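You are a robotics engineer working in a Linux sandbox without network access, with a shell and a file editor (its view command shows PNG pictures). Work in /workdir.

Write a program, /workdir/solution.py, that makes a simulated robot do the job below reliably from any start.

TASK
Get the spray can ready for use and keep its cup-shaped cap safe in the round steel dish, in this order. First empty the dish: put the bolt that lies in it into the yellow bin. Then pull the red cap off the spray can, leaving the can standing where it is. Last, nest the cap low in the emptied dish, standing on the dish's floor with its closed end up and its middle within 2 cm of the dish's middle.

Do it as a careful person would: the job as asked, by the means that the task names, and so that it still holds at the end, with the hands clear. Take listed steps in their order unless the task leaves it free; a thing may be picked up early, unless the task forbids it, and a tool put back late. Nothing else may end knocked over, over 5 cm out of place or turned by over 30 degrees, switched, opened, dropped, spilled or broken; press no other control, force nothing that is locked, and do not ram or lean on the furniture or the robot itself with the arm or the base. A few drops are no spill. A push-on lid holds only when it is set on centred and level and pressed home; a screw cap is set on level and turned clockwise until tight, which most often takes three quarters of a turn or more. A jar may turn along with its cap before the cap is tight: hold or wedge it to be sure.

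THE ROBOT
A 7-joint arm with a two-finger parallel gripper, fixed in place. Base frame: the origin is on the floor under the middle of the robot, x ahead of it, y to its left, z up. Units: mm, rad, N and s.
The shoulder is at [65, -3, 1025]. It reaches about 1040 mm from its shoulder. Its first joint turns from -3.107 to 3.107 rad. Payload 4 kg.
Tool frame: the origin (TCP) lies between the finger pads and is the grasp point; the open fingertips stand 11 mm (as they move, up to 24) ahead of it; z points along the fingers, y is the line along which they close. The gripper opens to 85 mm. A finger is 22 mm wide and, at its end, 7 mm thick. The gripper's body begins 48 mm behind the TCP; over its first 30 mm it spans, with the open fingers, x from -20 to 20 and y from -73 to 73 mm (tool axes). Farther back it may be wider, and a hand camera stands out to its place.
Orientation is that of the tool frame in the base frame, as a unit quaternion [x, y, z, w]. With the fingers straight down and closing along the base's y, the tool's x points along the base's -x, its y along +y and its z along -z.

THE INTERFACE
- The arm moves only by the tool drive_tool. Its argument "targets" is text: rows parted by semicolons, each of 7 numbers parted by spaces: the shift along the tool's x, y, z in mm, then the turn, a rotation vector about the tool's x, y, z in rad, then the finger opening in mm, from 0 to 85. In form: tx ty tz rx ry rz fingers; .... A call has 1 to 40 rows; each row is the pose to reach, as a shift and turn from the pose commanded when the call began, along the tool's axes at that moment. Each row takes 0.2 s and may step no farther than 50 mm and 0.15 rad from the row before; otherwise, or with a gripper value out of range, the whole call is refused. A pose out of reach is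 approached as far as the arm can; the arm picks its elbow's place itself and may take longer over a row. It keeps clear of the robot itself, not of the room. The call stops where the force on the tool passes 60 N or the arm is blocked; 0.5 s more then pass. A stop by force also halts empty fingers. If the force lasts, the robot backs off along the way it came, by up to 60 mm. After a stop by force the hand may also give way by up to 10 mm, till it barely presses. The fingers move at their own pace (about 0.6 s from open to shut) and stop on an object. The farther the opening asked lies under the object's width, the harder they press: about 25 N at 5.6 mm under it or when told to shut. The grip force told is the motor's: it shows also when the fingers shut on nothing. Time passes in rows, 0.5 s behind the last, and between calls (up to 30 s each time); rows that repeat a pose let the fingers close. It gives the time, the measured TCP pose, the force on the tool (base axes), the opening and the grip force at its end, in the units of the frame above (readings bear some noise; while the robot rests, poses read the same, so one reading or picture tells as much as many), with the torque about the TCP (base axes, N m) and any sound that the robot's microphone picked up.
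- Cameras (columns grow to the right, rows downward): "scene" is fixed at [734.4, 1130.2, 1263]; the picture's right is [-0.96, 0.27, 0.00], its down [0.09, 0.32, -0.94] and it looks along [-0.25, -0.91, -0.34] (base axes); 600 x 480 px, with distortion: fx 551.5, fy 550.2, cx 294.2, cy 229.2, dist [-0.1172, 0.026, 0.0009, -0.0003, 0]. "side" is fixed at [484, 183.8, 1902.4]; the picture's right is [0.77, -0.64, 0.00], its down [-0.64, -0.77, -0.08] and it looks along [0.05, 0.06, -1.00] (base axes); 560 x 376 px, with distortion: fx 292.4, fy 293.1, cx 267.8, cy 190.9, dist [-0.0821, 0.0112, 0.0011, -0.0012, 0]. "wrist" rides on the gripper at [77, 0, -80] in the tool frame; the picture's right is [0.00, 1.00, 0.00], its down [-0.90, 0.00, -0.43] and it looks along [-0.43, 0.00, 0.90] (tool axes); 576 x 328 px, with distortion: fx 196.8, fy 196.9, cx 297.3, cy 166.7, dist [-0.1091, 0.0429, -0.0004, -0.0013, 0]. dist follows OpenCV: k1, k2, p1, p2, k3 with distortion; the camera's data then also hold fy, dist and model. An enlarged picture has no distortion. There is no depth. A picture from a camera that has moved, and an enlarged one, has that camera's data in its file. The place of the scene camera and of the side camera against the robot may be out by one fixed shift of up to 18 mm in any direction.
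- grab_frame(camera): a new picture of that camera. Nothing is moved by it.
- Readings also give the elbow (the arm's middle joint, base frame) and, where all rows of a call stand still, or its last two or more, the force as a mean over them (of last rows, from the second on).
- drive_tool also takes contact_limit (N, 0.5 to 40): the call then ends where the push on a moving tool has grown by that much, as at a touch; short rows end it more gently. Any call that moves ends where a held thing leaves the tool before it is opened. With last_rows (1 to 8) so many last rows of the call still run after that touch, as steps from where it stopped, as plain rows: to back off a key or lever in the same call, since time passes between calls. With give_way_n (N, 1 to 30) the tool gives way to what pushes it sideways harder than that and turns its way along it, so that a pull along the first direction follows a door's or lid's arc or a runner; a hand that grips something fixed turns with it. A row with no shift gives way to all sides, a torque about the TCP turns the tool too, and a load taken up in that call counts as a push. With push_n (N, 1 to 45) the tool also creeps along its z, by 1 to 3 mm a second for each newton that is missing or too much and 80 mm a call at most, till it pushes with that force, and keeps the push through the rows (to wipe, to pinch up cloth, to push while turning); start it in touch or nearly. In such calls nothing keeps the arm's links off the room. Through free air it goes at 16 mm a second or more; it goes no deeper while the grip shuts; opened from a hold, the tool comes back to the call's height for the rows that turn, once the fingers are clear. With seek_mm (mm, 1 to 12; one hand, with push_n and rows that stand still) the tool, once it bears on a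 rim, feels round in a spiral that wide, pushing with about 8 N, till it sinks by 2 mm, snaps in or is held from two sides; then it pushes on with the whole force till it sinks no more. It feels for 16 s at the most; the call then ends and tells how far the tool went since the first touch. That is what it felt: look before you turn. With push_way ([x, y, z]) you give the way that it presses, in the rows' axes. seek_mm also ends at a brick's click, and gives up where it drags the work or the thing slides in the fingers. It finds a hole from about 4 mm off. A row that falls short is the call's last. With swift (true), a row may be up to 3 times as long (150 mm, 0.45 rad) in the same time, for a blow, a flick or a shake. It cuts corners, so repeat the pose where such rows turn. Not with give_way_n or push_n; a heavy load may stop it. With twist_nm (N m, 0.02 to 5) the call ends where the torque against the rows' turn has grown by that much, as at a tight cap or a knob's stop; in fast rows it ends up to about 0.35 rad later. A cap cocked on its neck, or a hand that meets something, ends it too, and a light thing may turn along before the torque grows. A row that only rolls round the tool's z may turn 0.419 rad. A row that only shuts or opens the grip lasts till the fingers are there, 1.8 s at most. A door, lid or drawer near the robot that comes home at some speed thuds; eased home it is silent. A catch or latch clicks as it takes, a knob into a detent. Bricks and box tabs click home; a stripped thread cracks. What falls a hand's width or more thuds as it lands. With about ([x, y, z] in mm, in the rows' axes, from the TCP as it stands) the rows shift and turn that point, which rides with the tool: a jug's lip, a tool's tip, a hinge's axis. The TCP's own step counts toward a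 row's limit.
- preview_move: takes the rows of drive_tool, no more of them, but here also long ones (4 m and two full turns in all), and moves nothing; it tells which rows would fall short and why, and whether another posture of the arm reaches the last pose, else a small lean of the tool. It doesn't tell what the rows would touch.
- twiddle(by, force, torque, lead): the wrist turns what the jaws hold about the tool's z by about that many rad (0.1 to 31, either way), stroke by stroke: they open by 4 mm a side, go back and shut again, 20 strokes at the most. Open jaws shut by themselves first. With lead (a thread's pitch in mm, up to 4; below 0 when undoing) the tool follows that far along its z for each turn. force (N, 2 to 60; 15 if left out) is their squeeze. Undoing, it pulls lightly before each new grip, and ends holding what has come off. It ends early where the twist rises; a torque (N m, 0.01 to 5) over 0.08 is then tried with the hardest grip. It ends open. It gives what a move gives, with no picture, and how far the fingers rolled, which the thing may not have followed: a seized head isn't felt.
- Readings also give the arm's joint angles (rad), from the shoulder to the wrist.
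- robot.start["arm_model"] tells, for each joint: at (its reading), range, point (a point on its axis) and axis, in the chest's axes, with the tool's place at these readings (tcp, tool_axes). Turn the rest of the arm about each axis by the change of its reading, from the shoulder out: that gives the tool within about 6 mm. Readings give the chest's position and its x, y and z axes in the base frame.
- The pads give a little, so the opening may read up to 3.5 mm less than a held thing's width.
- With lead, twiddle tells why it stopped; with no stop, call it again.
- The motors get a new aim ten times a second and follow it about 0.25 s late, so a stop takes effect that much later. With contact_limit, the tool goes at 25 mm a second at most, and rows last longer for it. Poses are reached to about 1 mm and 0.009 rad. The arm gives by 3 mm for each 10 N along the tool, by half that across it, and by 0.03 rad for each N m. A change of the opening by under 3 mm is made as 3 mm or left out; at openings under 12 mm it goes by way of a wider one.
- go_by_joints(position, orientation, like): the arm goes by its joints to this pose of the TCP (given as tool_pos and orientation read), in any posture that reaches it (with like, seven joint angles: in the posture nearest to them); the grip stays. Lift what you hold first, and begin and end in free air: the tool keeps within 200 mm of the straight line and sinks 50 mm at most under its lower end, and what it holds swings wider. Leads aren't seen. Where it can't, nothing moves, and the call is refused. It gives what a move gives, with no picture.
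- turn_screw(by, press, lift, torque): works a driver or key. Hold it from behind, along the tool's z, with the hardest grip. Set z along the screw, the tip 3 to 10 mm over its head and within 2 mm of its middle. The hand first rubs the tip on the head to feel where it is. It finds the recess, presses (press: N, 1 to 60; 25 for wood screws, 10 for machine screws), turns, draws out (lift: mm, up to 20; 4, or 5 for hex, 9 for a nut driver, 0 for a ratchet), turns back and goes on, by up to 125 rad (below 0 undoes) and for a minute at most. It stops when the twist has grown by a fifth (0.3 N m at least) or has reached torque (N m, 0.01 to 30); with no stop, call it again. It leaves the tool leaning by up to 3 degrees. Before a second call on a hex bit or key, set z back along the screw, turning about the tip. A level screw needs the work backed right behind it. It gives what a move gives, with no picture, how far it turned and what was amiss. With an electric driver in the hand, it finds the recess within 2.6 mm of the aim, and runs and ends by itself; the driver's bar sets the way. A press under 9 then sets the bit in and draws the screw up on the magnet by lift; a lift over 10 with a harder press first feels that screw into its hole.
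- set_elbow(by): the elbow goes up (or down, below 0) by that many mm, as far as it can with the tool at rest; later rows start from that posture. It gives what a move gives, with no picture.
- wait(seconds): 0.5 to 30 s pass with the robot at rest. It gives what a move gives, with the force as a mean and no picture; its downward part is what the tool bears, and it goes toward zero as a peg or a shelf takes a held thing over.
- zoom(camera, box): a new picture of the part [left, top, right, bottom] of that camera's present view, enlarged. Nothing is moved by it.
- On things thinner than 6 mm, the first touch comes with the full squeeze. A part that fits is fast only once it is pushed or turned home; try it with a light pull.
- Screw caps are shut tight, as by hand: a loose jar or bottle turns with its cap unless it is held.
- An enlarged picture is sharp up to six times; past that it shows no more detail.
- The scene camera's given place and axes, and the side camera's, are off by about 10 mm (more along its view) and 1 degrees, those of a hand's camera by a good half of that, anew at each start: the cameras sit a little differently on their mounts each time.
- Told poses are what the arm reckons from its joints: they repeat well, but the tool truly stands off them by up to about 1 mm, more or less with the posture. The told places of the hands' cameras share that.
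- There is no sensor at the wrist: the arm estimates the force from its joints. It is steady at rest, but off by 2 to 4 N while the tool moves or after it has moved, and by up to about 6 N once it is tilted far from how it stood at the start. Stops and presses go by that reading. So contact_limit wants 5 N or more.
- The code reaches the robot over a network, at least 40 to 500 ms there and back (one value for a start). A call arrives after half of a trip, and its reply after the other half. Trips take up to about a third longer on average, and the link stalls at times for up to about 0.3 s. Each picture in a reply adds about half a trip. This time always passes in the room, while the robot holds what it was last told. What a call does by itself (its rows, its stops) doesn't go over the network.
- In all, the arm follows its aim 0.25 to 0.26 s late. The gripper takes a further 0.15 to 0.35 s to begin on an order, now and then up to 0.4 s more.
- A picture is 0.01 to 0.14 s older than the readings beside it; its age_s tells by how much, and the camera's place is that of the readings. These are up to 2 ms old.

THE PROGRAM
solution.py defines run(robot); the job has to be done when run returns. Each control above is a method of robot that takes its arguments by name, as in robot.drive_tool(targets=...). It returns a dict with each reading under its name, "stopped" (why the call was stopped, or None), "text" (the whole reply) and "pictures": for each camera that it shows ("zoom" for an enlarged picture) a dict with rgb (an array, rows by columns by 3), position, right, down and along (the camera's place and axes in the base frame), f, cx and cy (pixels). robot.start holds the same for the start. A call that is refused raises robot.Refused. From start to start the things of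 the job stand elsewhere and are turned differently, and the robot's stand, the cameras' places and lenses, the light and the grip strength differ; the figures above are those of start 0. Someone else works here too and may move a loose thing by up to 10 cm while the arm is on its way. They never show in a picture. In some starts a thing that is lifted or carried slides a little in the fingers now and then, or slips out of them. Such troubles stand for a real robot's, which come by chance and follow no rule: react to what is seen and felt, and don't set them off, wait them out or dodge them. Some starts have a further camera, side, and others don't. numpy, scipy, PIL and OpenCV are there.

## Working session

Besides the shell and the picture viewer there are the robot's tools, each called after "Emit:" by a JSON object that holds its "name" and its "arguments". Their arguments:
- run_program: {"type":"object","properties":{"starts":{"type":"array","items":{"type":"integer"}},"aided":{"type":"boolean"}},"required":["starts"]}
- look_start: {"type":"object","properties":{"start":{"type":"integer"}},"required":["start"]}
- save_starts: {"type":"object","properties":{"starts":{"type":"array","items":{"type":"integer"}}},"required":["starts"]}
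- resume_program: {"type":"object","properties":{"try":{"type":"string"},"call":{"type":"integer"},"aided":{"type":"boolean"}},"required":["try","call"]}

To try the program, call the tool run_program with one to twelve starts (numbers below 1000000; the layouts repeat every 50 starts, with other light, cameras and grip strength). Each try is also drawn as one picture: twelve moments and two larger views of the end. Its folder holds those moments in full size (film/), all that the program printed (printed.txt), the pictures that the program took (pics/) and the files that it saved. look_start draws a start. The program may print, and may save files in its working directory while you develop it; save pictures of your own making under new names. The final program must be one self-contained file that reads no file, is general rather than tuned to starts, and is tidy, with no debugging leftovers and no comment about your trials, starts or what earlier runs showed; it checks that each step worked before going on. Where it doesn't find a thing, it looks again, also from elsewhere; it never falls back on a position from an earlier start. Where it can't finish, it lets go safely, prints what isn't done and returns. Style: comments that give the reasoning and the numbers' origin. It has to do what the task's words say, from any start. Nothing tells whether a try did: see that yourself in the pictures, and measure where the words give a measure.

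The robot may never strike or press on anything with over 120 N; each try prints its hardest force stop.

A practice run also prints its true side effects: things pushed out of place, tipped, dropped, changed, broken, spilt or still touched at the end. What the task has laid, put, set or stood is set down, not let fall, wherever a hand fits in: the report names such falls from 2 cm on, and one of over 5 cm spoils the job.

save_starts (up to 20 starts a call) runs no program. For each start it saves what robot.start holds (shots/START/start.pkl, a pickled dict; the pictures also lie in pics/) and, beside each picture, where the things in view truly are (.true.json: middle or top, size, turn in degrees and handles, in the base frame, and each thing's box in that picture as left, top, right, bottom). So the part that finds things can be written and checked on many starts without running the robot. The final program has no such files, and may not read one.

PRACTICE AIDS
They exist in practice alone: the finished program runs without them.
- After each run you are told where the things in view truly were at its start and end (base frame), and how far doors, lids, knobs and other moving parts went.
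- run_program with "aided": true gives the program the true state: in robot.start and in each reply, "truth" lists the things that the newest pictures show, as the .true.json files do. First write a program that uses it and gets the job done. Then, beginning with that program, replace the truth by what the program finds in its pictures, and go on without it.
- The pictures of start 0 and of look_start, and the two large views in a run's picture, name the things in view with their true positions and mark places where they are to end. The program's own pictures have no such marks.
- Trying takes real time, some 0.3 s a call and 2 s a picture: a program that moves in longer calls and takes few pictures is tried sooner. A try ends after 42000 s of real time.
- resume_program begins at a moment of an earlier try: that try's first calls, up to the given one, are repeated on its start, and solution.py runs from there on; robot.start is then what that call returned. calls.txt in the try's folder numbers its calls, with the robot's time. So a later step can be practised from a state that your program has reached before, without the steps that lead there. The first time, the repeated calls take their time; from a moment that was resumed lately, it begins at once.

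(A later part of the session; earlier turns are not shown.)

View /workdir/v/a.png

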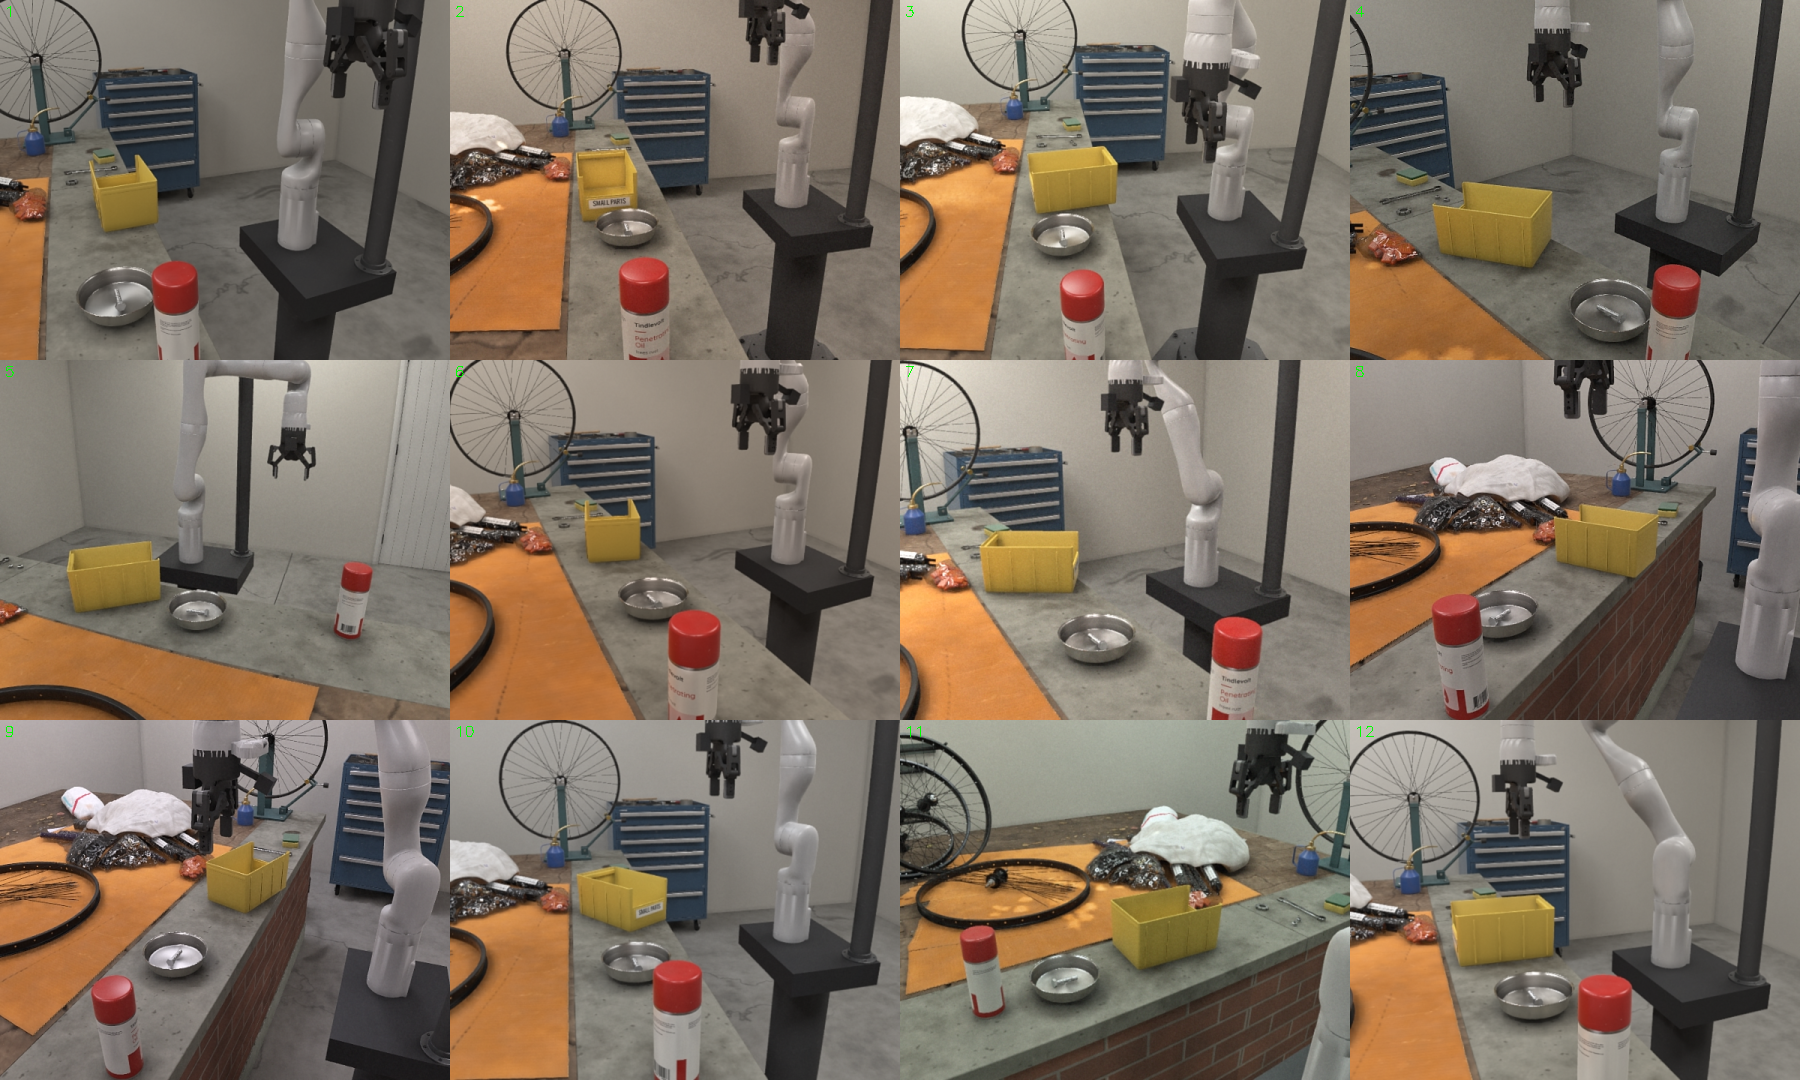

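View /workdir/v/b.png

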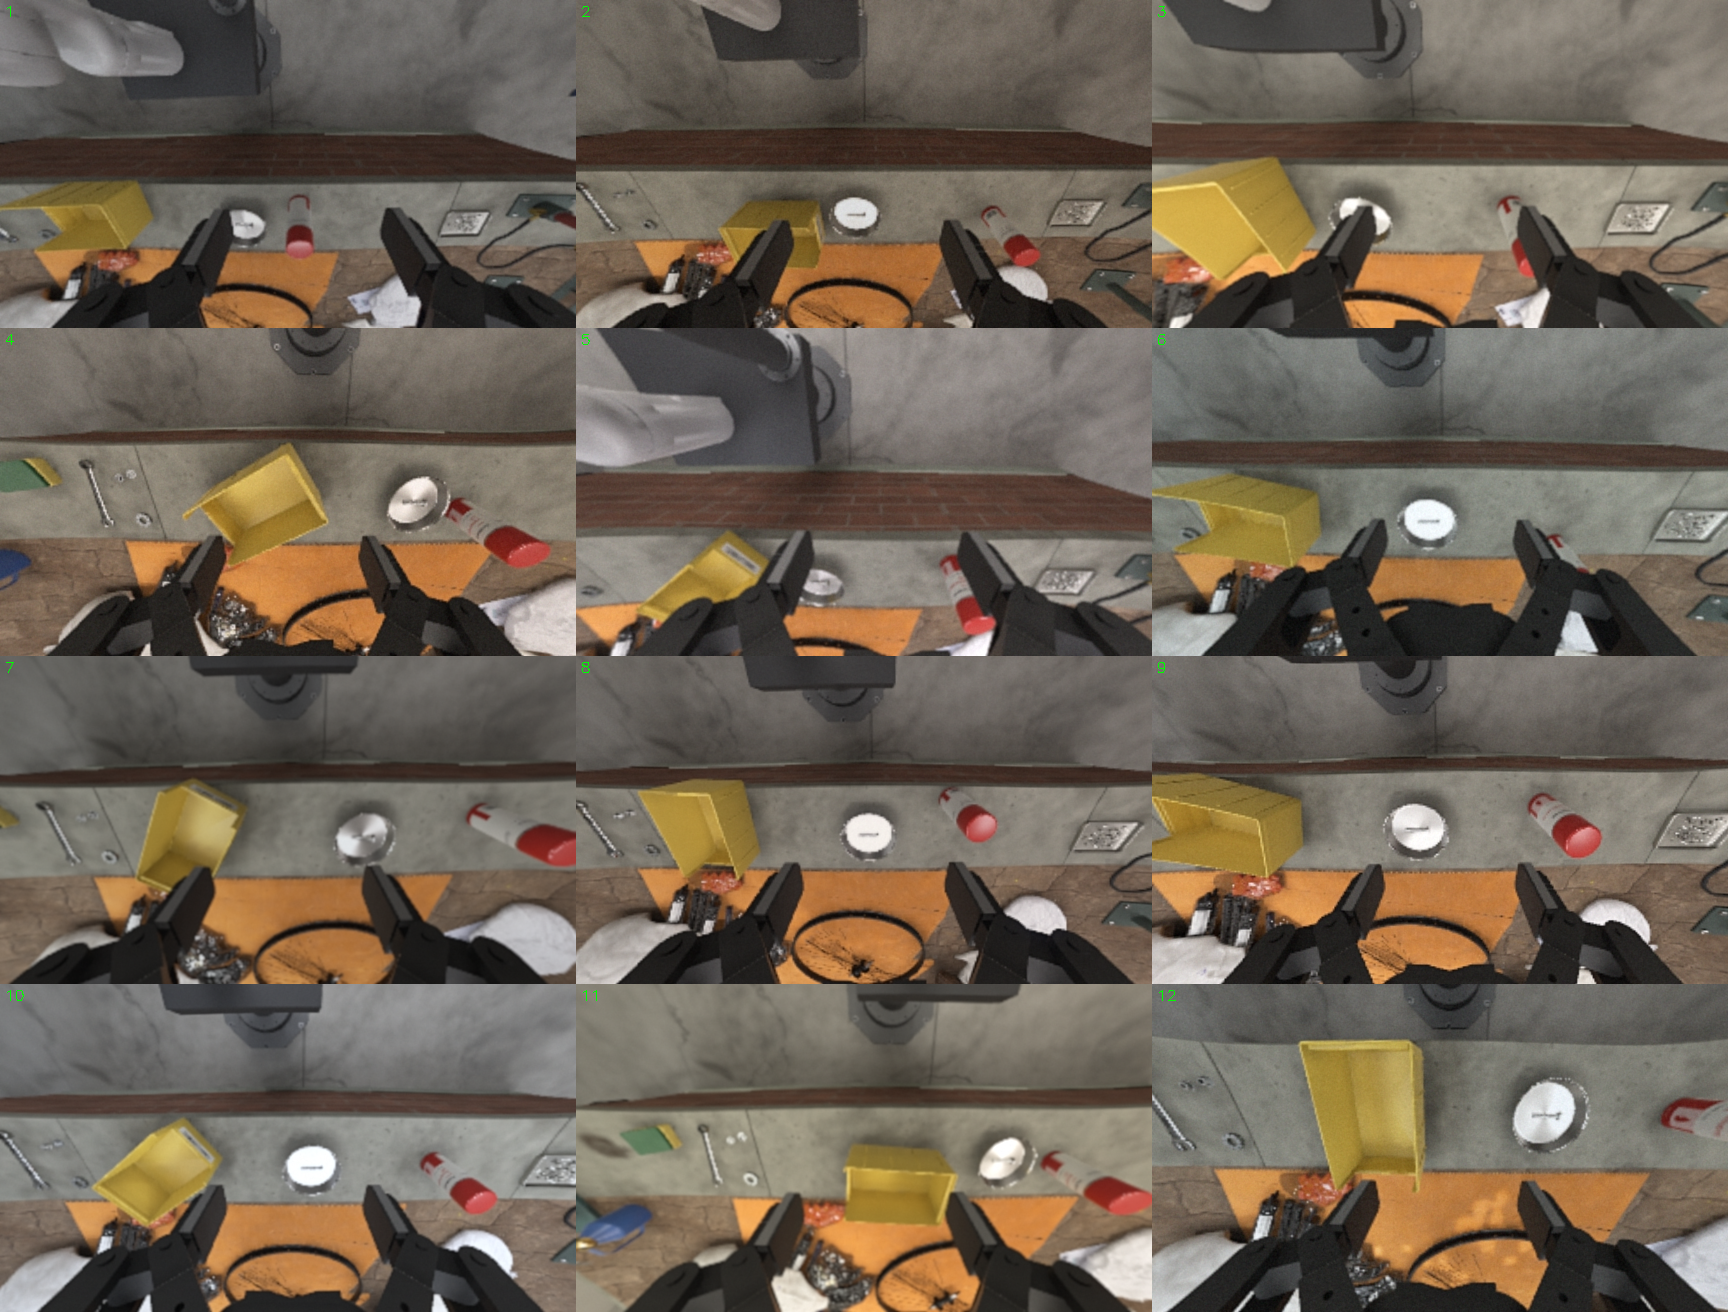

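View /workdir/v/c.png

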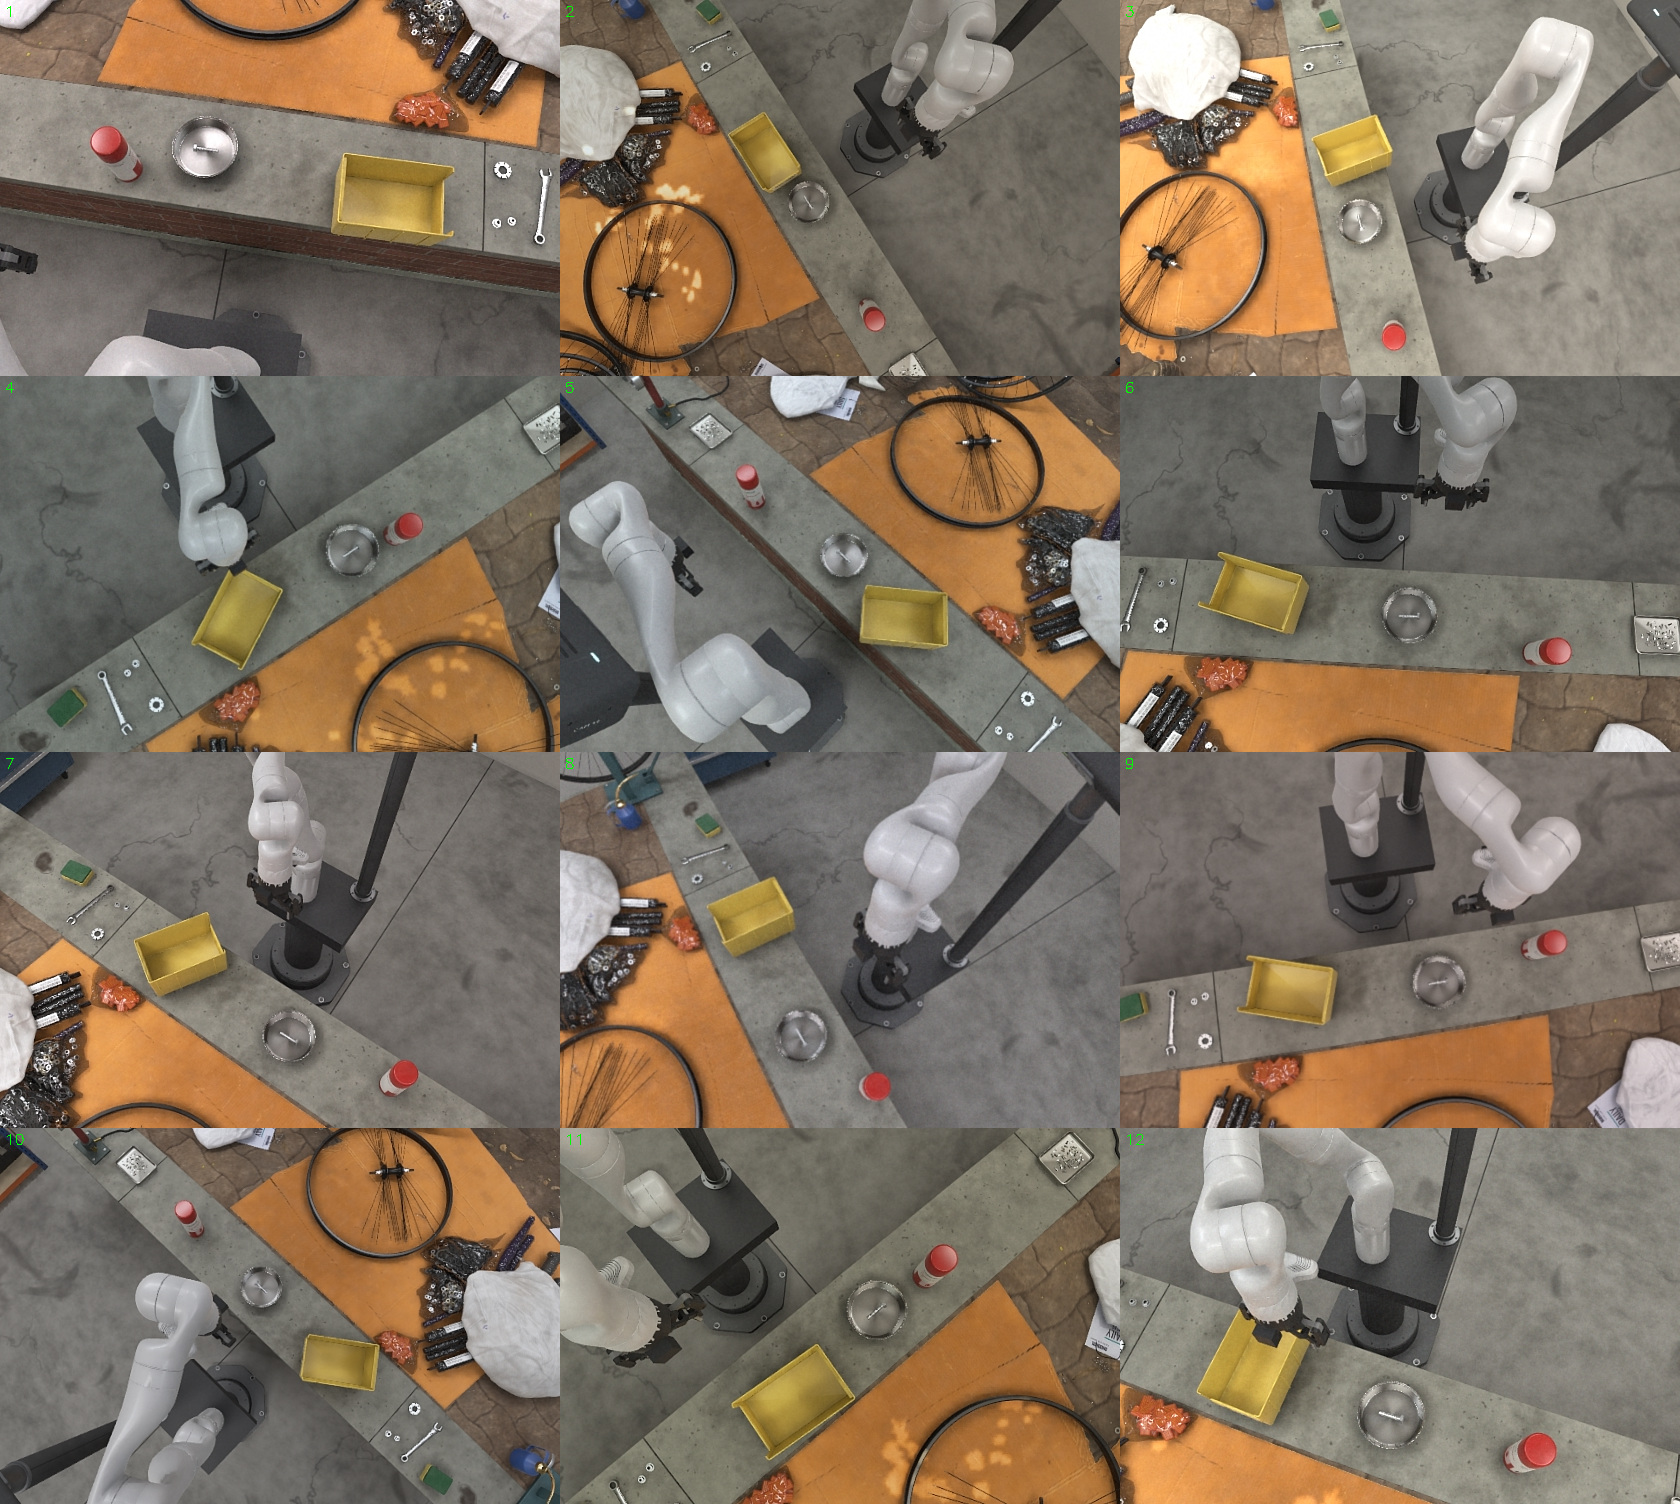

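```bash
cd /workdir; python3 -c "
import pickle,numpy as np
from scipy.spatial.transform import Rotation as R
np.set_printoptions(precision=2,suppress=True,linewidth=200)
for i in range(40):
    s=pickle.load(open(f'shots/{i}/start.pkl','rb'))
    Rt=R.from_quat(s['orientation']).as_matrix();p=np.array(s['tool_pos'])
    w=s['pictures']['wrist'];sd=s['pictures']['side'];sc=s['pictures']['scene']
    print(i,Rt.T@(w['position']-p),Rt.T@w['along'],w['cx'],w['cy'],w['dist'][:2],'side',sd['position'],sd['f'],sc['f'],np.array(s['joint angles']))
"
```

```text
0 [ 76.98  -0.04 -79.71] [-0.43 -0.    0.9 ] 297.3 166.7 [-0.11  0.04] side [ 484.   183.8 1902.4] 292.4 551.5 [ 1.02  0.07  0.09  1.33 -0.01  1.75  2.21]
1 [ 77.2    0.45 -79.4 ] [-0.43 -0.    0.9 ] 297.3 166.7 [-0.11  0.04] side [ 145.3  -64.3 1823.7] 472.5 527.9 [ 1.34  0.09  0.16  1.31 -0.02  1.74  1.96]
2 [ 76.4   -0.51 -79.4 ] [-0.43 -0.    0.9 ] 297.3 166.7 [-0.11  0.04] side [ 589.9  342.6 1889.4] 297.3 554.6 [0.82 0.06 0.   1.33 0.   1.75 2.31]
3 [ 76.9   -0.25 -79.7 ] [-0.43  0.    0.9 ] 297.3 166.7 [-0.11  0.04] side [ 489.  411. 1852.] 314.8 534.8 [ 1.02  0.27  0.05  1.39 -0.01  1.49  2.17]
4 [ 76.76  -0.65 -79.55] [-0.43  0.    0.9 ] 297.3 166.7 [-0.11  0.04] side [ 599.6  -58.5 2172.8] 487.7 555.4 [ 0.23  0.22  0.6   1.38 -0.12  1.58 -2.78]
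5 [ 77.54   0.31 -79.55] [-0.43  0.    0.9 ] 297.3 166.7 [-0.11  0.04] side [ 167.1  -52.  1861.7] 349.9 448.1 [ 1.44  0.12 -0.02  1.56  0.    1.45  1.69]
6 [ 73.8   0.  -74.2] [-0.43 -0.    0.9 ] 297.3 166.7 [-0.11  0.04] side [ 716.6  155.4 1922.1] 404.9 553.1 [ 0.62  0.23 -0.06  1.33  0.01  1.57  2.46]
7 [ 76.76  -0.61 -79.35] [-0.43  0.    0.9 ] 297.3 166.7 [-0.11  0.04] side [ 883.1  433.8 2180.7] 487.7 597.4 [ 2.03 -0.37  1.3   1.55  0.36  1.69  2.44]
8 [ 76.46   0.6  -79.55] [-0.43 -0.    0.9 ] 297.3 166.7 [-0.11  0.04] side [ 530.2  321.6 1816.6] 337.8 597.4 [ 0.5   0.04 -0.03  1.33  0.    1.77  2.62]
9 [ 76.2   0.1 -79.5] [-0.43 -0.    0.9 ] 297.3 166.7 [-0.11  0.04] side [ 533.6    3.8 1916.9] 384.0 546.3 [ 0.42  0.24 -0.23  1.31  0.05  1.6   2.5 ]
10 [ 76.66   0.31 -79.45] [-0.43  0.    0.9 ] 297.3 166.7 [-0.11  0.04] side [ 370.8    6.8 1907.1] 309.5 567.2 [ 0.33  0.03 -0.2   1.46  0.01  1.66  2.62]
11 [ 77.44   0.3  -79.56] [-0.43  0.    0.9 ] 297.3 166.7 [-0.11  0.04] side [ 565.    35.1 1794.5] 390.8 547.9 [-0.09  0.01  0.22  1.48 -0.    1.66 -2.83]
12 [ 76.44  -0.2  -79.55] [-0.43 -0.    0.9 ] 297.3 166.7 [-0.11  0.04] side [ 666.5  263.6 1848.7] 466.8 597.4 [-0.83  0.55 -1.44  1.44  0.54  1.62  2.58]
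13 [ 77.6  -0.2 -79.7] [-0.43 -0.    0.9 ] 297.3 166.7 [-0.11  0.04] side [ 557.5    3.4 1950. ] 346.9 567.1 [ 1.08  0.07 -0.01  1.49  0.    1.58  2.05]
14 [ 76.7  -0.6 -79.5] [-0.43 -0.    0.9 ] 297.3 166.7 [-0.11  0.04] side [ 481.5 -221.  2102.9] 487.7 553.4 [ 0.85  0.16 -0.02  1.43  0.    1.55  2.28]
15 [ 77.34   0.35 -79.65] [-0.43  0.    0.9 ] 297.3 166.7 [-0.11  0.04] side [ 621.3  319.4 1971.3] 313.5 597.4 [ 1.99 -0.51  1.19  1.44  0.49  1.87  2.44]
16 [ 77.66  -0.3  -79.55] [-0.43  0.    0.9 ] 297.3 166.7 [-0.11  0.04] side [ 763.6  -12.7 1937.5] 354.1 552.0 [ 1.28  0.1  -0.    1.41 -0.    1.63  1.86]
17 [ 76.6    0.46 -80.  ] [-0.43 -0.    0.9 ] 297.3 166.7 [-0.11  0.04] side [ 702.1  126.1 1801.9] 464.0 597.4 [-2.14 -0.53 -1.19  1.46 -0.51  1.85 -2.29]
18 [ 77.64   0.2  -79.26] [-0.43  0.    0.9 ] 297.3 166.7 [-0.11  0.04] side [ 354.    32.4 1963.4] 319.8 384.9 [1.41 0.12 0.   1.57 0.   1.45 1.73]
19 [ 77.6   0.  -79.4] [-0.43 -0.    0.9 ] 297.3 166.7 [-0.11  0.04] side [ 607.4 -146.9 1935.1] 339.6 571.4 [0.92 0.06 0.02 1.36 0.   1.72 2.24]
20 [ 77.3   0.2 -79.5] [-0.43  0.    0.9 ] 297.3 166.7 [-0.11  0.04] side [ 708.1  176.3 1754.3] 487.2 565.9 [0.66 0.04 0.01 1.38 0.   1.72 2.49]
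21 [ 77.   -0.7 -79.4] [-0.43 -0.    0.9 ] 297.3 166.7 [-0.11  0.04] side [ 692.3  -22.1 1893.4] 412.6 492.2 [ 1.34  0.1   0.18  1.27 -0.02  1.78  1.98]
22 [ 77.08  -0.49 -79.34] [-0.43  0.    0.9 ] 297.3 166.7 [-0.11  0.04] side [ 674.6  119.  1869.4] 424.7 482.8 [-0.09  0.01  0.21  1.43 -0.    1.7  -2.85]
23 [ 77.3  -0.3 -79.7] [-0.43 -0.    0.9 ] 297.3 166.7 [-0.11  0.04] side [ 478.8   62.9 1878.4] 367.6 597.4 [ 0.21  0.2  -0.38  1.31  0.07  1.65  2.56]
24 [ 77.16   0.6  -79.45] [-0.43  0.    0.9 ] 297.3 166.7 [-0.11  0.04] side [ 269.3  169.  1768.4] 487.7 550.7 [ 0.97  0.06 -0.    1.47  0.    1.61  2.17]
25 [ 77.4  -0.6 -79.8] [-0.43 -0.    0.9 ] 297.3 166.7 [-0.11  0.04] side [ 796.  -126.5 2155.1] 487.7 475.4 [ 0.32  0.03 -0.21  1.47  0.01  1.64  2.61]
26 [ 77.1   -0.65 -79.5 ] [-0.43  0.    0.9 ] 297.3 166.7 [-0.11  0.04] side [ 656.5  -15.5 1911.1] 340.9 597.4 [ 1.29  0.1  -0.    1.59  0.    1.45  1.84]
27 [ 77.44  -0.36 -79.55] [-0.43 -0.    0.9 ] 297.3 166.7 [-0.11  0.04] side [ 314.  -145.7 1919.1] 282.2 513.1 [ 1.2   0.09 -0.    1.6   0.    1.45  1.94]
28 [ 76.3   -0.45 -79.5 ] [-0.43  0.    0.9 ] 297.3 166.7 [-0.11  0.04] side [ 593.2 -198.8 1859.8] 374.2 475.6 [ 1.95 -0.41  1.26  1.52  0.4   1.73  2.5 ]
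29 [ 77.1    0.55 -79.8 ] [-0.43  0.    0.9 ] 297.3 166.7 [-0.11  0.04] side [ 601.3  105.5 1925.4] 392.2 504.1 [-0.88  0.59 -1.51  1.44  0.6   1.65  2.58]
30 [ 77.5   0.3 -79.4] [-0.43 -0.    0.9 ] 297.3 166.7 [-0.11  0.04] side [ 556.3 -146.4 1820.8] 335.3 592.1 [-0.04  0.22  0.51  1.35 -0.11  1.59 -2.61]
31 [ 76.8   -0.65 -79.8 ] [-0.43 -0.    0.9 ] 297.3 166.7 [-0.11  0.04] side [ 527.3  442.4 1951.8] 289.8 576.7 [1.29 0.12 0.01 1.23 0.   1.8  1.85]
32 [ 77.2    0.54 -79.7 ] [-0.43  0.    0.9 ] 297.3 166.7 [-0.11  0.04] side [ 855.6  -51.6 1815.1] 405.5 597.4 [ 0.56  0.24 -0.11  1.27  0.03  1.64  2.48]
33 [ 76.7   -0.05 -79.9 ] [-0.43  0.    0.9 ] 297.3 166.7 [-0.11  0.04] side [ 702.7   54.4 1816.7] 432.7 574.5 [ 0.93  0.06  0.05  1.33 -0.    1.75  2.27]
34 [ 77.     0.55 -79.7 ] [-0.43 -0.    0.9 ] 297.3 166.7 [-0.11  0.04] side [ 557.9 -197.2 1871.2] 321.2 597.4 [ 1.33  0.09  0.17  1.31 -0.02  1.75  1.98]
35 [ 77.3    0.68 -79.31] [-0.43  0.    0.9 ] 297.3 166.7 [-0.11  0.04] side [ 561.3  131.  1818.2] 487.7 582.9 [ 1.97 -0.56  1.17  1.54  0.53  1.81  2.42]
36 [ 77.   -0.4 -79.7] [-0.43 -0.    0.9 ] 297.3 166.7 [-0.11  0.04] side [ 464.    69.2 1900.4] 324.1 596.1 [0.92 0.06 0.   1.45 0.   1.63 2.22]
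37 [ 76.8   -0.45 -79.4 ] [-0.43  0.    0.9 ] 297.3 166.7 [-0.11  0.04] side [ 484.    46.8 1955.2] 335.0 538.5 [ 0.11  0.27 -0.51  1.11  0.13  1.79  2.57]
38 [ 76.5   0.4 -79.7] [-0.43  0.    0.9 ] 297.3 166.7 [-0.11  0.04] side [ 657.6   -2.9 1833.7] 399.8 577.2 [0.85 0.06 0.01 1.3  0.   1.78 2.3 ]
39 [ 76.2   0.1 -79.5] [-0.43 -0.    0.9 ] 297.3 166.7 [-0.11  0.04] side [ 803.9  176.9 1912.5] 410.7 510.7 [-0.08  0.3  -0.7   1.42  0.19  1.49  2.52]
```

```bash
cd /workdir; cat > lib0.py <<'E'
import numpy as np, cv2, pickle, time
from scipy.spatial.transform import Rotation as Rot
np.set_printoptions(precision=2,suppress=True,linewidth=200)
def down(yaw=0.0,tilt=0.0):
    return Rot.from_euler('z',yaw).as_matrix()@np.diag([-1.,1,-1])@Rot.from_euler('y',tilt).as_matrix()
class Arm:
    def __init__(s,robot):
        s.r=robot; s.take(robot.start); s.grip=85.0; s.cp,s.cR=s.p.copy(),s.R.copy(); s.log=[]; s.truth={}
        s.tr(robot.start)
    def tr(s,rep):
        for t in rep.get('truth',[]) or []: s.truth[t['name']]=t
    def take(s,rep):
        s.rep=rep; s.p=np.array(rep['tool_pos'],float); s.R=Rot.from_quat(rep['orientation']).as_matrix()
    def show(s,tag):
        r=s.rep
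        print(tag,'t',r['time_s'],'p',s.p,'cmd',s.cp,'rerr',Rot.from_matrix(s.cR.T@s.R).as_rotvec()*1000,'F',r['contact_force'],'T',r['wrist_torque'],'o',r['opening'],r['grasp_force'],'j',r['joint angles'],r['stopped'],list(r.get('pictures',{})),r.get('sound'))
    def move(s,p=None,R=None,grip=None,step=40,hold=0,tag='mv',**kw):
        p=s.cp if p is None else np.array(p,float); R=s.cR if R is None else R
        if grip is not None: s.grip=grip
        d=s.cR.T@(p-s.cp); w=Rot.from_matrix(s.cR.T@R).as_rotvec()
        n=max(1,int(np.ceil(max(np.linalg.norm(d)/step,np.linalg.norm(w)/0.14))))
        fr=[(i+1)/n for i in range(n)]+[1]*hold
        rows=';'.join(' '.join('%.4f'%v for v in [*(d*f),*(w*f),s.grip]) for f in fr)
        rep=s.r.drive_tool(targets=rows,**kw); s.take(rep); s.tr(rep)
        if rep['stopped']: s.cp,s.cR=s.p.copy(),s.R.copy()
        else: s.cp,s.cR=p,R
        s.show(tag); return rep
    def pic(s,cam='wrist',box=None,tag=''):
        rep=s.r.grab_frame(camera=cam) if box is None else s.r.zoom(camera=cam,box=[int(b) for b in box])
        s.tr(rep)
        pic=rep['pictures'][cam if box is None else 'zoom']
        s.log.append(dict(tag=tag,pic=pic,p=s.p.copy(),R=s.R.copy(),box=box,cam=cam,truth=dict(s.truth),opening=s.rep['opening']))
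        return pic
    def save(s): pickle.dump(s.log,open('log.pkl','wb'))
def proj(c,P):
    d=np.array(P,float)-c['position']; x,y=d@c['right']/(d@c['along']),d@c['down']/(d@c['along'])
    k=c.get('dist',[0]*5); r2=x*x+y*y; g=1+k[0]*r2+k[1]*r2*r2
    return np.array([c['f']*x*g+c['cx'],c.get('fy',c['f'])*y*g+c['cy']])
E
cat > e1.py <<'E'
def run(robot):
    a=Arm(robot); print(robot.start['truth'])
    T=a.truth
    dish=np.array(T['parts dish']['top']); cap=np.array(T['lid']['centre']); b=T['parts bin']
    rep=a.move([500,200,1200],down()); print(rep['text']); print(rep.keys())
    p=a.pic(tag='survey')
    z=a.pic(box=[0,0,576,328],tag='full'); print({k:(v if k!='rgb' else v.shape) for k,v in z.items()})
    u=proj(p,dish)
    z=a.pic(box=[u[0]-48,u[1]-48,u[0]+48,u[1]+48],tag='dishz'); print({k:(v if k!='rgb' else v.shape) for k,v in z.items()})
    a.move([*dish[:2],950],down())
    p=a.pic(tag='dish950');u=proj(p,dish)
    z=a.pic(box=[u[0]-80,u[1]-80,u[0]+80,u[1]+80],tag='dishz'); print({k:(v if k!='rgb' else v.shape) for k,v in z.items()})
    a.move(R=down(-np.pi/2))
    p=a.pic(tag='dish950');u=proj(p,dish)
    z=a.pic(box=[u[0]-80,u[1]-80,u[0]+80,u[1]+80],tag='dishz')
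    a.move([*dish[:2],850],grip=35)
    a.pic(tag='850')
    rep=a.move([*dish[:2],800],contact_limit=6,step=5); print(rep['text'])
    a.pic(tag='touch')
    a.move(a.cp+[0,0,4])
    rep=a.move(grip=0,hold=3); print(rep['text'])
    a.pic(tag='grip')
    ps=robot.start['pictures']['scene'];u=proj(ps,dish+[0,0,40])
    a.pic('scene',box=[u[0]-70,u[1]-70,u[0]+70,u[1]+70])
    for i in range(3): a.move(a.cp+[0,0,4],hold=2)
    a.move(a.cp+[0,0,150],hold=2)
    a.pic(tag='lifted')
    print(a.truth)
    a.save()
E
cat lib0.py e1.py > solution.py
```

```text
(no output)
```

Emit:
{"name": "run_program", "arguments": {"starts": [0], "aided": true}}

```text
start 0: the program ran to its end; ended at 20 s after 23 calls; force stops 0; side effects: none; picture: runs/003_start0/film.png
truly, at the start (base frame, mm): bolt middle [585.0, 250.0, 803.0], turned -90.0 degrees; parts bin middle [567.0, 26.0, 842.0], turned 123.0 degrees; penetrating oil can middle [620.0, 684.0, 861.0], turned -120.0 degrees; lid middle [620.0, 684.0, 933.0], turned -120.0 degrees; parts dish top [585.0, 250.0, 794.0], turned -90.0 degrees
truly, at the end (base frame, mm): bolt middle [614.0, 261.0, 803.0], turned -93.0 degrees; parts bin middle [567.0, 26.0, 842.0], turned 123.0 degrees; penetrating oil can middle [620.0, 684.0, 861.0], turned -120.0 degrees; lid middle [620.0, 684.0, 933.0], turned -120.0 degrees; parts dish top [585.0, 250.0, 794.0], turned -90.0 degrees; steel parts dish middle [585.0, 250.0, 801.0], turned -90.0 degrees
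0.9, -0.6, -0.3] T [0.18, -0.19, -0.03] o 35.1 0.1 j [0.726, 0.894, 0.56, 1.3, -0.49, 1.084, 1.464] None [] None
mv t 14.4 p [584.9 250.3 826.2] cmd [585.1 250.5 826.7] rerr [ 1.41 -1.42  0.  ] F [-0.8, -0.6, -0.3] T [0.17, -0.18, -0.02] o 0.0 17.9 j [0.726, 0.894, 0.56, 1.3, -0.49, 1.084, 1.464] None [] None
time_s: 14.4
tool_pos: [584.9, 250.3, 826.2]
orientation: [0.708, 0.706, 0.0, -0.001]
contact_force: [-0.8, -0.6, -0.3]
mean force: [-0.86, -0.61, -0.24]
wrist_torque: [0.17, -0.18, -0.02]
opening: 0.0
grasp_force: 17.9
joint angles: [0.726, 0.894, 0.56, 1.3, -0.49, 1.084, 1.464]
elbow: [311.0, 214.1, 1286.0]
joints allow a turn about the tool's z of: [4.887, -2.443]
chest position: [-0.1, -0.0, 1024.8]
chest axes: [[1.0, 0.0, 0.0], [0.0, 1.0, 0.0], [0.0, 0.0, 1.0]]
mv t 15.8 p [584.7 250.2 830.2] cmd [585.1 250.5 830.7] rerr [ 1.41 -1.42  0.  ] F [-1.2, 0.2, -1.5] T [0.09, -0.23, -0.01] o 0.0 18.2 j [0.726, 0.888, 0.562, 1.299, -0.487, 1.093, 1.461] None [] None
mv t 17.0 p [584.9 250.3 834. ] cmd [585.1 250.5 834.7] rerr [ 1.41 -1.42  0.  ] F [-0.3, -0.6, -0.5] T [0.22, -0.09, -0.01] o 0.0 17.5 j [0.726, 0.883, 0.562, 1.293, -0.483, 1.101, 1.457] None [] None
mv t 18.2 p [584.4 250.6 838.2] cmd [585.1 250.5 838.7] rerr [ 1.41 -1.42  0.  ] F [-1.4, -0.6, -0.9] T [0.18, -0.13, 0.01] o 0.0 18.2 j [0.726, 0.878, 0.564, 1.29, -0.48, 1.108, 1.456] None [] None
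mv t 20.0 p [584.9 251.  988.8] cmd [585.1 250.5 988.7] rerr [ 1.41 -1.42  0.  ] F [0.0, 0.2, 1.7] T [0.15, 0.03, -0.09] o 0.0 18.0 j [0.719, 0.74, 0.613, 1.042, -0.403, 1.468, 1.374] None [] None
{'bolt': {'name': 'bolt', 'centre': [614.0, 261.0, 803.0], 'size': [58.0, 20.0, 17.0], 'yaw': -93.0, 'tilt': 0, 'foot_top_z': [794.0, 811.0]}, 'parts bin': {'name': 'parts bin', 'centre': [567.0, 26.0, 842.0], 'size': [150.0, 235.0, 125.0], 'yaw': 123.0, 'tilt': 0, 'foot_top_z': [780.0, 905.0], 'handles': [[662.0, 89.0, 845.0]]}, 'penetrating oil can': {'name': 'penetrating oil can', 'centre': [620.0, 684.0, 861.0], 'size': [66.0, 66.0, 162.0], 'yaw': -120.0, 'tilt': 0, 'foot_top_z': [780.0, 941.0]}, 'lid': {'name': 'lid', 'centre': [620.0, 684.0, 933.0], 'size': [66.0, 66.0, 46.0], 'yaw': -120.0, 'tilt': 0, 'foot_top_z': [910.0, 956.0]}, 'parts dish': {'name': 'parts dish', 'top': [585.0, 250.0, 794.0], 'size': [94.0, 94.0], 'yaw': -90.0}, 'steel parts dish': {'name': 'steel parts dish', 'centre': [585.0, 250.0, 801.0], 'size': [150.0, 146.0, 42.0], 'yaw': -90.0, 'tilt': 0, 'foot_top_z': [780.0, 822.0]}}
```

```bash
cd /workdir; ls runs/003_start0 runs/003_start0/pics; cat runs/003_start0/calls.txt | cut -c1-200; cut -c1-330 runs/003_start0/printed.txt | head -70
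```

```text
runs/003_start0:
calls.txt
film
film.png
log.pkl
pics
printed.txt
solution.py

runs/003_start0/pics:
000_scene.json
000_scene.png
000_side.json
000_side.png
000_wrist.json
000_wrist.png
002_wrist.json
002_wrist.png
003_zoom.json
003_zoom.png
004_zoom.json
004_zoom.png
006_wrist.json
006_wrist.png
007_zoom.json
007_zoom.png
010_wrist.json
010_wrist.png
011_zoom.json
011_zoom.png
013_wrist.json
013_wrist.png
015_wrist.json
015_wrist.png
019_wrist.json
019_wrist.png
020_zoom.json
020_zoom.png
026_wrist.json
026_wrist.png
1 2.0 s drive_tool
2 2.0 s grab_frame
3 2.1 s zoom
4 2.3 s zoom
5 4.3 s drive_tool
6 4.3 s grab_frame
7 4.4 s zoom
8 7.4 s drive_tool
9 7.5 s grab_frame
10 7.6 s zoom
11 9.3 s drive_tool
12 9.4 s grab_frame
13 11.6 s drive_tool
14 11.7 s grab_frame
15 12.5 s drive_tool
16 14.4 s drive_tool
17 14.5 s grab_frame
18 14.6 s zoom
19 15.8 s drive_tool
20 17.0 s drive_tool
21 18.2 s drive_tool
22 20.0 s drive_tool
23 20.0 s grab_frame
[{'name': 'bolt', 'centre': [585.0, 250.0, 803.0], 'size': [58.0, 20.0, 17.0], 'yaw': -90.0, 'tilt': 0, 'foot_top_z': [794.0, 811.0]}, {'name': 'parts bin', 'centre': [567.0, 26.0, 842.0], 'size': [150.0, 235.0, 125.0], 'yaw': 123.0, 'tilt': 0, 'foot_top_z': [780.0, 905.0], 'handles': [[662.0, 89.0, 845.0]]}, {'name': 'penetrati
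mv t 2.0 p [ 500.4  199.6 1198.9] cmd [ 500.  200. 1200.] rerr [-2.  6. -2.] F [-2.2, -1.3, 0.3] T [0.38, -0.39, -0.05] o 85.2 0.1 j [0.55, 0.468, 0.288, 0.761, -0.14, 1.932, 2.805] None [] None
time_s: 2.0
tool_pos: [500.4, 199.6, 1198.9]
orientation: [-0.001, 1.0, 0.001, -0.003]
contact_force: [-2.2, -1.3, 0.3]
wrist_torque: [0.38, -0.39, -0.05]
opening: 85.2
grasp_force: 0.1
joint angles: [0.55, 0.468, 0.288, 0.761, -0.14, 1.932, 2.805]
elbow: [226.0, 94.8, 1399.9]
joints allow a turn about the tool's z of: [6.109, -0.349]
chest position: [-0.2, -0.0, 1024.8]
chest axes: [[1.0, 0.0, 0.0001], [0.0, 1.0, 0.0], [-0.0001, 0.0, 1.0]]
dict_keys(['stopped', 'text', 'time_s', 'tool_pos', 'orientation', 'contact_force', 'wrist_torque', 'opening', 'grasp_force', 'joint angles', 'elbow', "joints allow a turn about the tool's z of", 'chest position', 'chest axes', 'truth', 'pictures'])
{'position': array([ 423.2,  198.9, 1279.4]), 'right': array([-0.,  1.,  0.]), 'down': array([ 0.9 , -0.  ,  0.43]), 'along': array([ 0.43,  0.  , -0.9 ]), 'f': 184.4, 'cx': 293.1, 'cy': 165.8, 'age_s': 0.092, 'rgb': (326, 576, 3)}
{'position': array([ 422.9,  199.2, 1279.5]), 'right': array([-0.,  1.,  0.]), 'down': array([ 0.9 , -0.  ,  0.43]), 'along': array([ 0.43,  0.  , -0.9 ]), 'f': 654.6, 'cx': 223.3, 'cy': 244.5, 'age_s': 0.102, 'rgb': (326, 576, 3)}
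mv t 4.3 p [585.3 250.4 950.2] cmd [585. 250. 950.] rerr [ 0.  2. -2.] F [-0.7, -0.4, 1.7] T [0.2, -0.12, -0.15] o 85.2 0.3 j [0.571, 0.728, 0.267, 1.114, -0.183, 1.325, 2.82] None [] None
{'position': array([ 507.8,  250.1, 1028.9]), 'right': array([-0.,  1.,  0.]), 'down': array([0.9 , 0.  , 0.43]), 'along': array([ 0.43,  0.  , -0.9 ]), 'f': 386.7, 'cx': 288.1, 'cy': 214.9, 'age_s': 0.107, 'rgb': (326, 576, 3)}
mv t 7.4 p [585.  250.1 950. ] cmd [585. 250. 950.] rerr [-0.    2.83  5.66] F [-1.2, -0.5, 0.0] T [0.19, -0.24, -0.03] o 85.2 0.1 j [0.737, 0.766, 0.627, 1.129, -0.431, 1.368, 1.401] None [] None
mv t 9.3 p [584.3 250.4 849.6] cmd [585. 250. 850.] rerr [1.41 1.41 2.83] F [-0.9, -0.8, 1.9] T [0.18, -0.1, -0.06] o 35.1 0.1 j [0.737, 0.866, 0.585, 1.279, -0.485, 1.136, 1.457] None [] None
mv t 11.6 p [585.1 250.5 822.7] cmd [585.1 250.5 822.7] rerr [0. 0. 0.] F [-0.9, -0.5, 1.9] T [0.1, -0.18, -0.01] o 35.1 0.2 j [0.726, 0.899, 0.56, 1.302, -0.494, 1.077, 1.466] stopped in row 8: the force on the tool changed by as much as was asked; the commanded pose now lies on the row's line, as far along as the tool got [] N
time_s: 11.6
tool_pos: [585.1, 250.5, 822.7]
orientation: [0.708, 0.706, 0.001, -0.001]
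contact_force: [-0.9, -0.5, 1.9]
wrist_torque: [0.1, -0.18, -0.01]
opening: 35.1
grasp_force: 0.2
joint angles: [0.726, 0.899, 0.56, 1.302, -0.494, 1.077, 1.466]
elbow: [312.1, 215.0, 1284.0]
joints allow a turn about the tool's z of: [4.887, -2.443]
chest position: [-0.1, -0.0, 1024.8]
chest axes: [[1.0, 0.0, 0.0], [0.0, 1.0, 0.0], [0.0, 0.0, 1.0]]
stopped in row 8: the force on the tool changed by as much as was asked; the commanded pose now lies on the row's line, as far along as the tool got
mv t 12.5 p [585.  250.4 826.2] cmd [585.1 250.5 826.7] rerr [ 1.41 -1.42  0.  ] F [-0.9, -0.6, -0.3] T [0.18, -0.19, -0.03] o 35.1 0.1 j [0.726, 0.894, 0.56, 1.3, -0.49, 1.084, 1.464] None [] None
mv t 14.4 p [584.9 250.3 826.2] cmd [585.1 250.5 826.7] rerr [ 1.41 -1.42  0.  ] F [-0.8, -0.6, -0.3] T [0.17, -0.18, -0.02] o 0.0 17.9 j [0.726, 0.894, 0.56, 1.3, -0.49, 1.084, 1.464] None [] None
time_s: 14.4
tool_pos: [584.9, 250.3, 826.2]
orientation: [0.708, 0.706, 0.0, -0.001]
contact_force: [-0.8, -0.6, -0.3]
mean force: [-0.86, -0.61, -0.24]
wrist_torque: [0.17, -0.18, -0.02]
opening: 0.0
grasp_force: 17.9
joint angles: [0.726, 0.894, 0.56, 1.3, -0.49, 1.084, 1.464]
elbow: [311.0, 214.1, 1286.0]
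joints allow a turn about the tool's z of: [4.887, -2.443]
chest position: [-0.1, -0.0, 1024.8]
chest axes: [[1.0, 0.0, 0.0], [0.0, 1.0, 0.0], [0.0, 0.0, 1.0]]
mv t 15.8 p [584.7 250.2 830.2] cmd [585.1 250.5 830.7] rerr [ 1.41 -1.42  0.  ] F [-1.2, 0.2, -1.5] T [0.09, -0.23, -0.01] o 0.0 18.2 j [0.726, 0.888, 0.562, 1.299, -0.487, 1.093, 1.461] None [] None
mv t 17.0 p [584.9 250.3 834. ] cmd [585.1 250.5 834.7] rerr [ 1.41 -1.42  0.  ] F [-0.3, -0.6, -0.5] T [0.22, -0.09, -0.01] o 0.0 17.5 j [0.726, 0.883, 0.562, 1.293, -0.483, 1.101, 1.457] None [] None
mv t 18.2 p [584.4 250.6 838.2] cmd [585.1 250.5 838.7] rerr [ 1.41 -1.42  0.  ] F [-1.4, -0.6, -0.9] T [0.18, -0.13, 0.01] o 0.0 18.2 j [0.726, 0.878, 0.564, 1.29, -0.48, 1.108, 1.456] None [] None
mv t 20.0 p [584.9 251.  988.8] cmd [585.1 250.5 988.7] rerr [ 1.41 -1.42  0.  ] F [0.0, 0.2, 1.7] T [0.15, 0.03, -0.09] o 0.0 18.0 j [0.719, 0.74, 0.613, 1.042, -0.403, 1.468, 1.374] None [] None
{'bolt': {'name': 'bolt', 'centre': [614.0, 261.0, 803.0], 'size': [58.0, 20.0, 17.0], 'yaw': -93.0, 'tilt': 0, 'foot_top_z': [794.0, 811.0]}, 'parts bin': {'name': 'parts bin', 'centre': [567.0, 26.0, 842.0], 'size': [150.0, 235.0, 125.0], 'yaw': 123.0, 'tilt': 0, 'foot_top_z': [780.0, 905.0], 'handles': [[662.0, 89.0, 845.0]]}
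```

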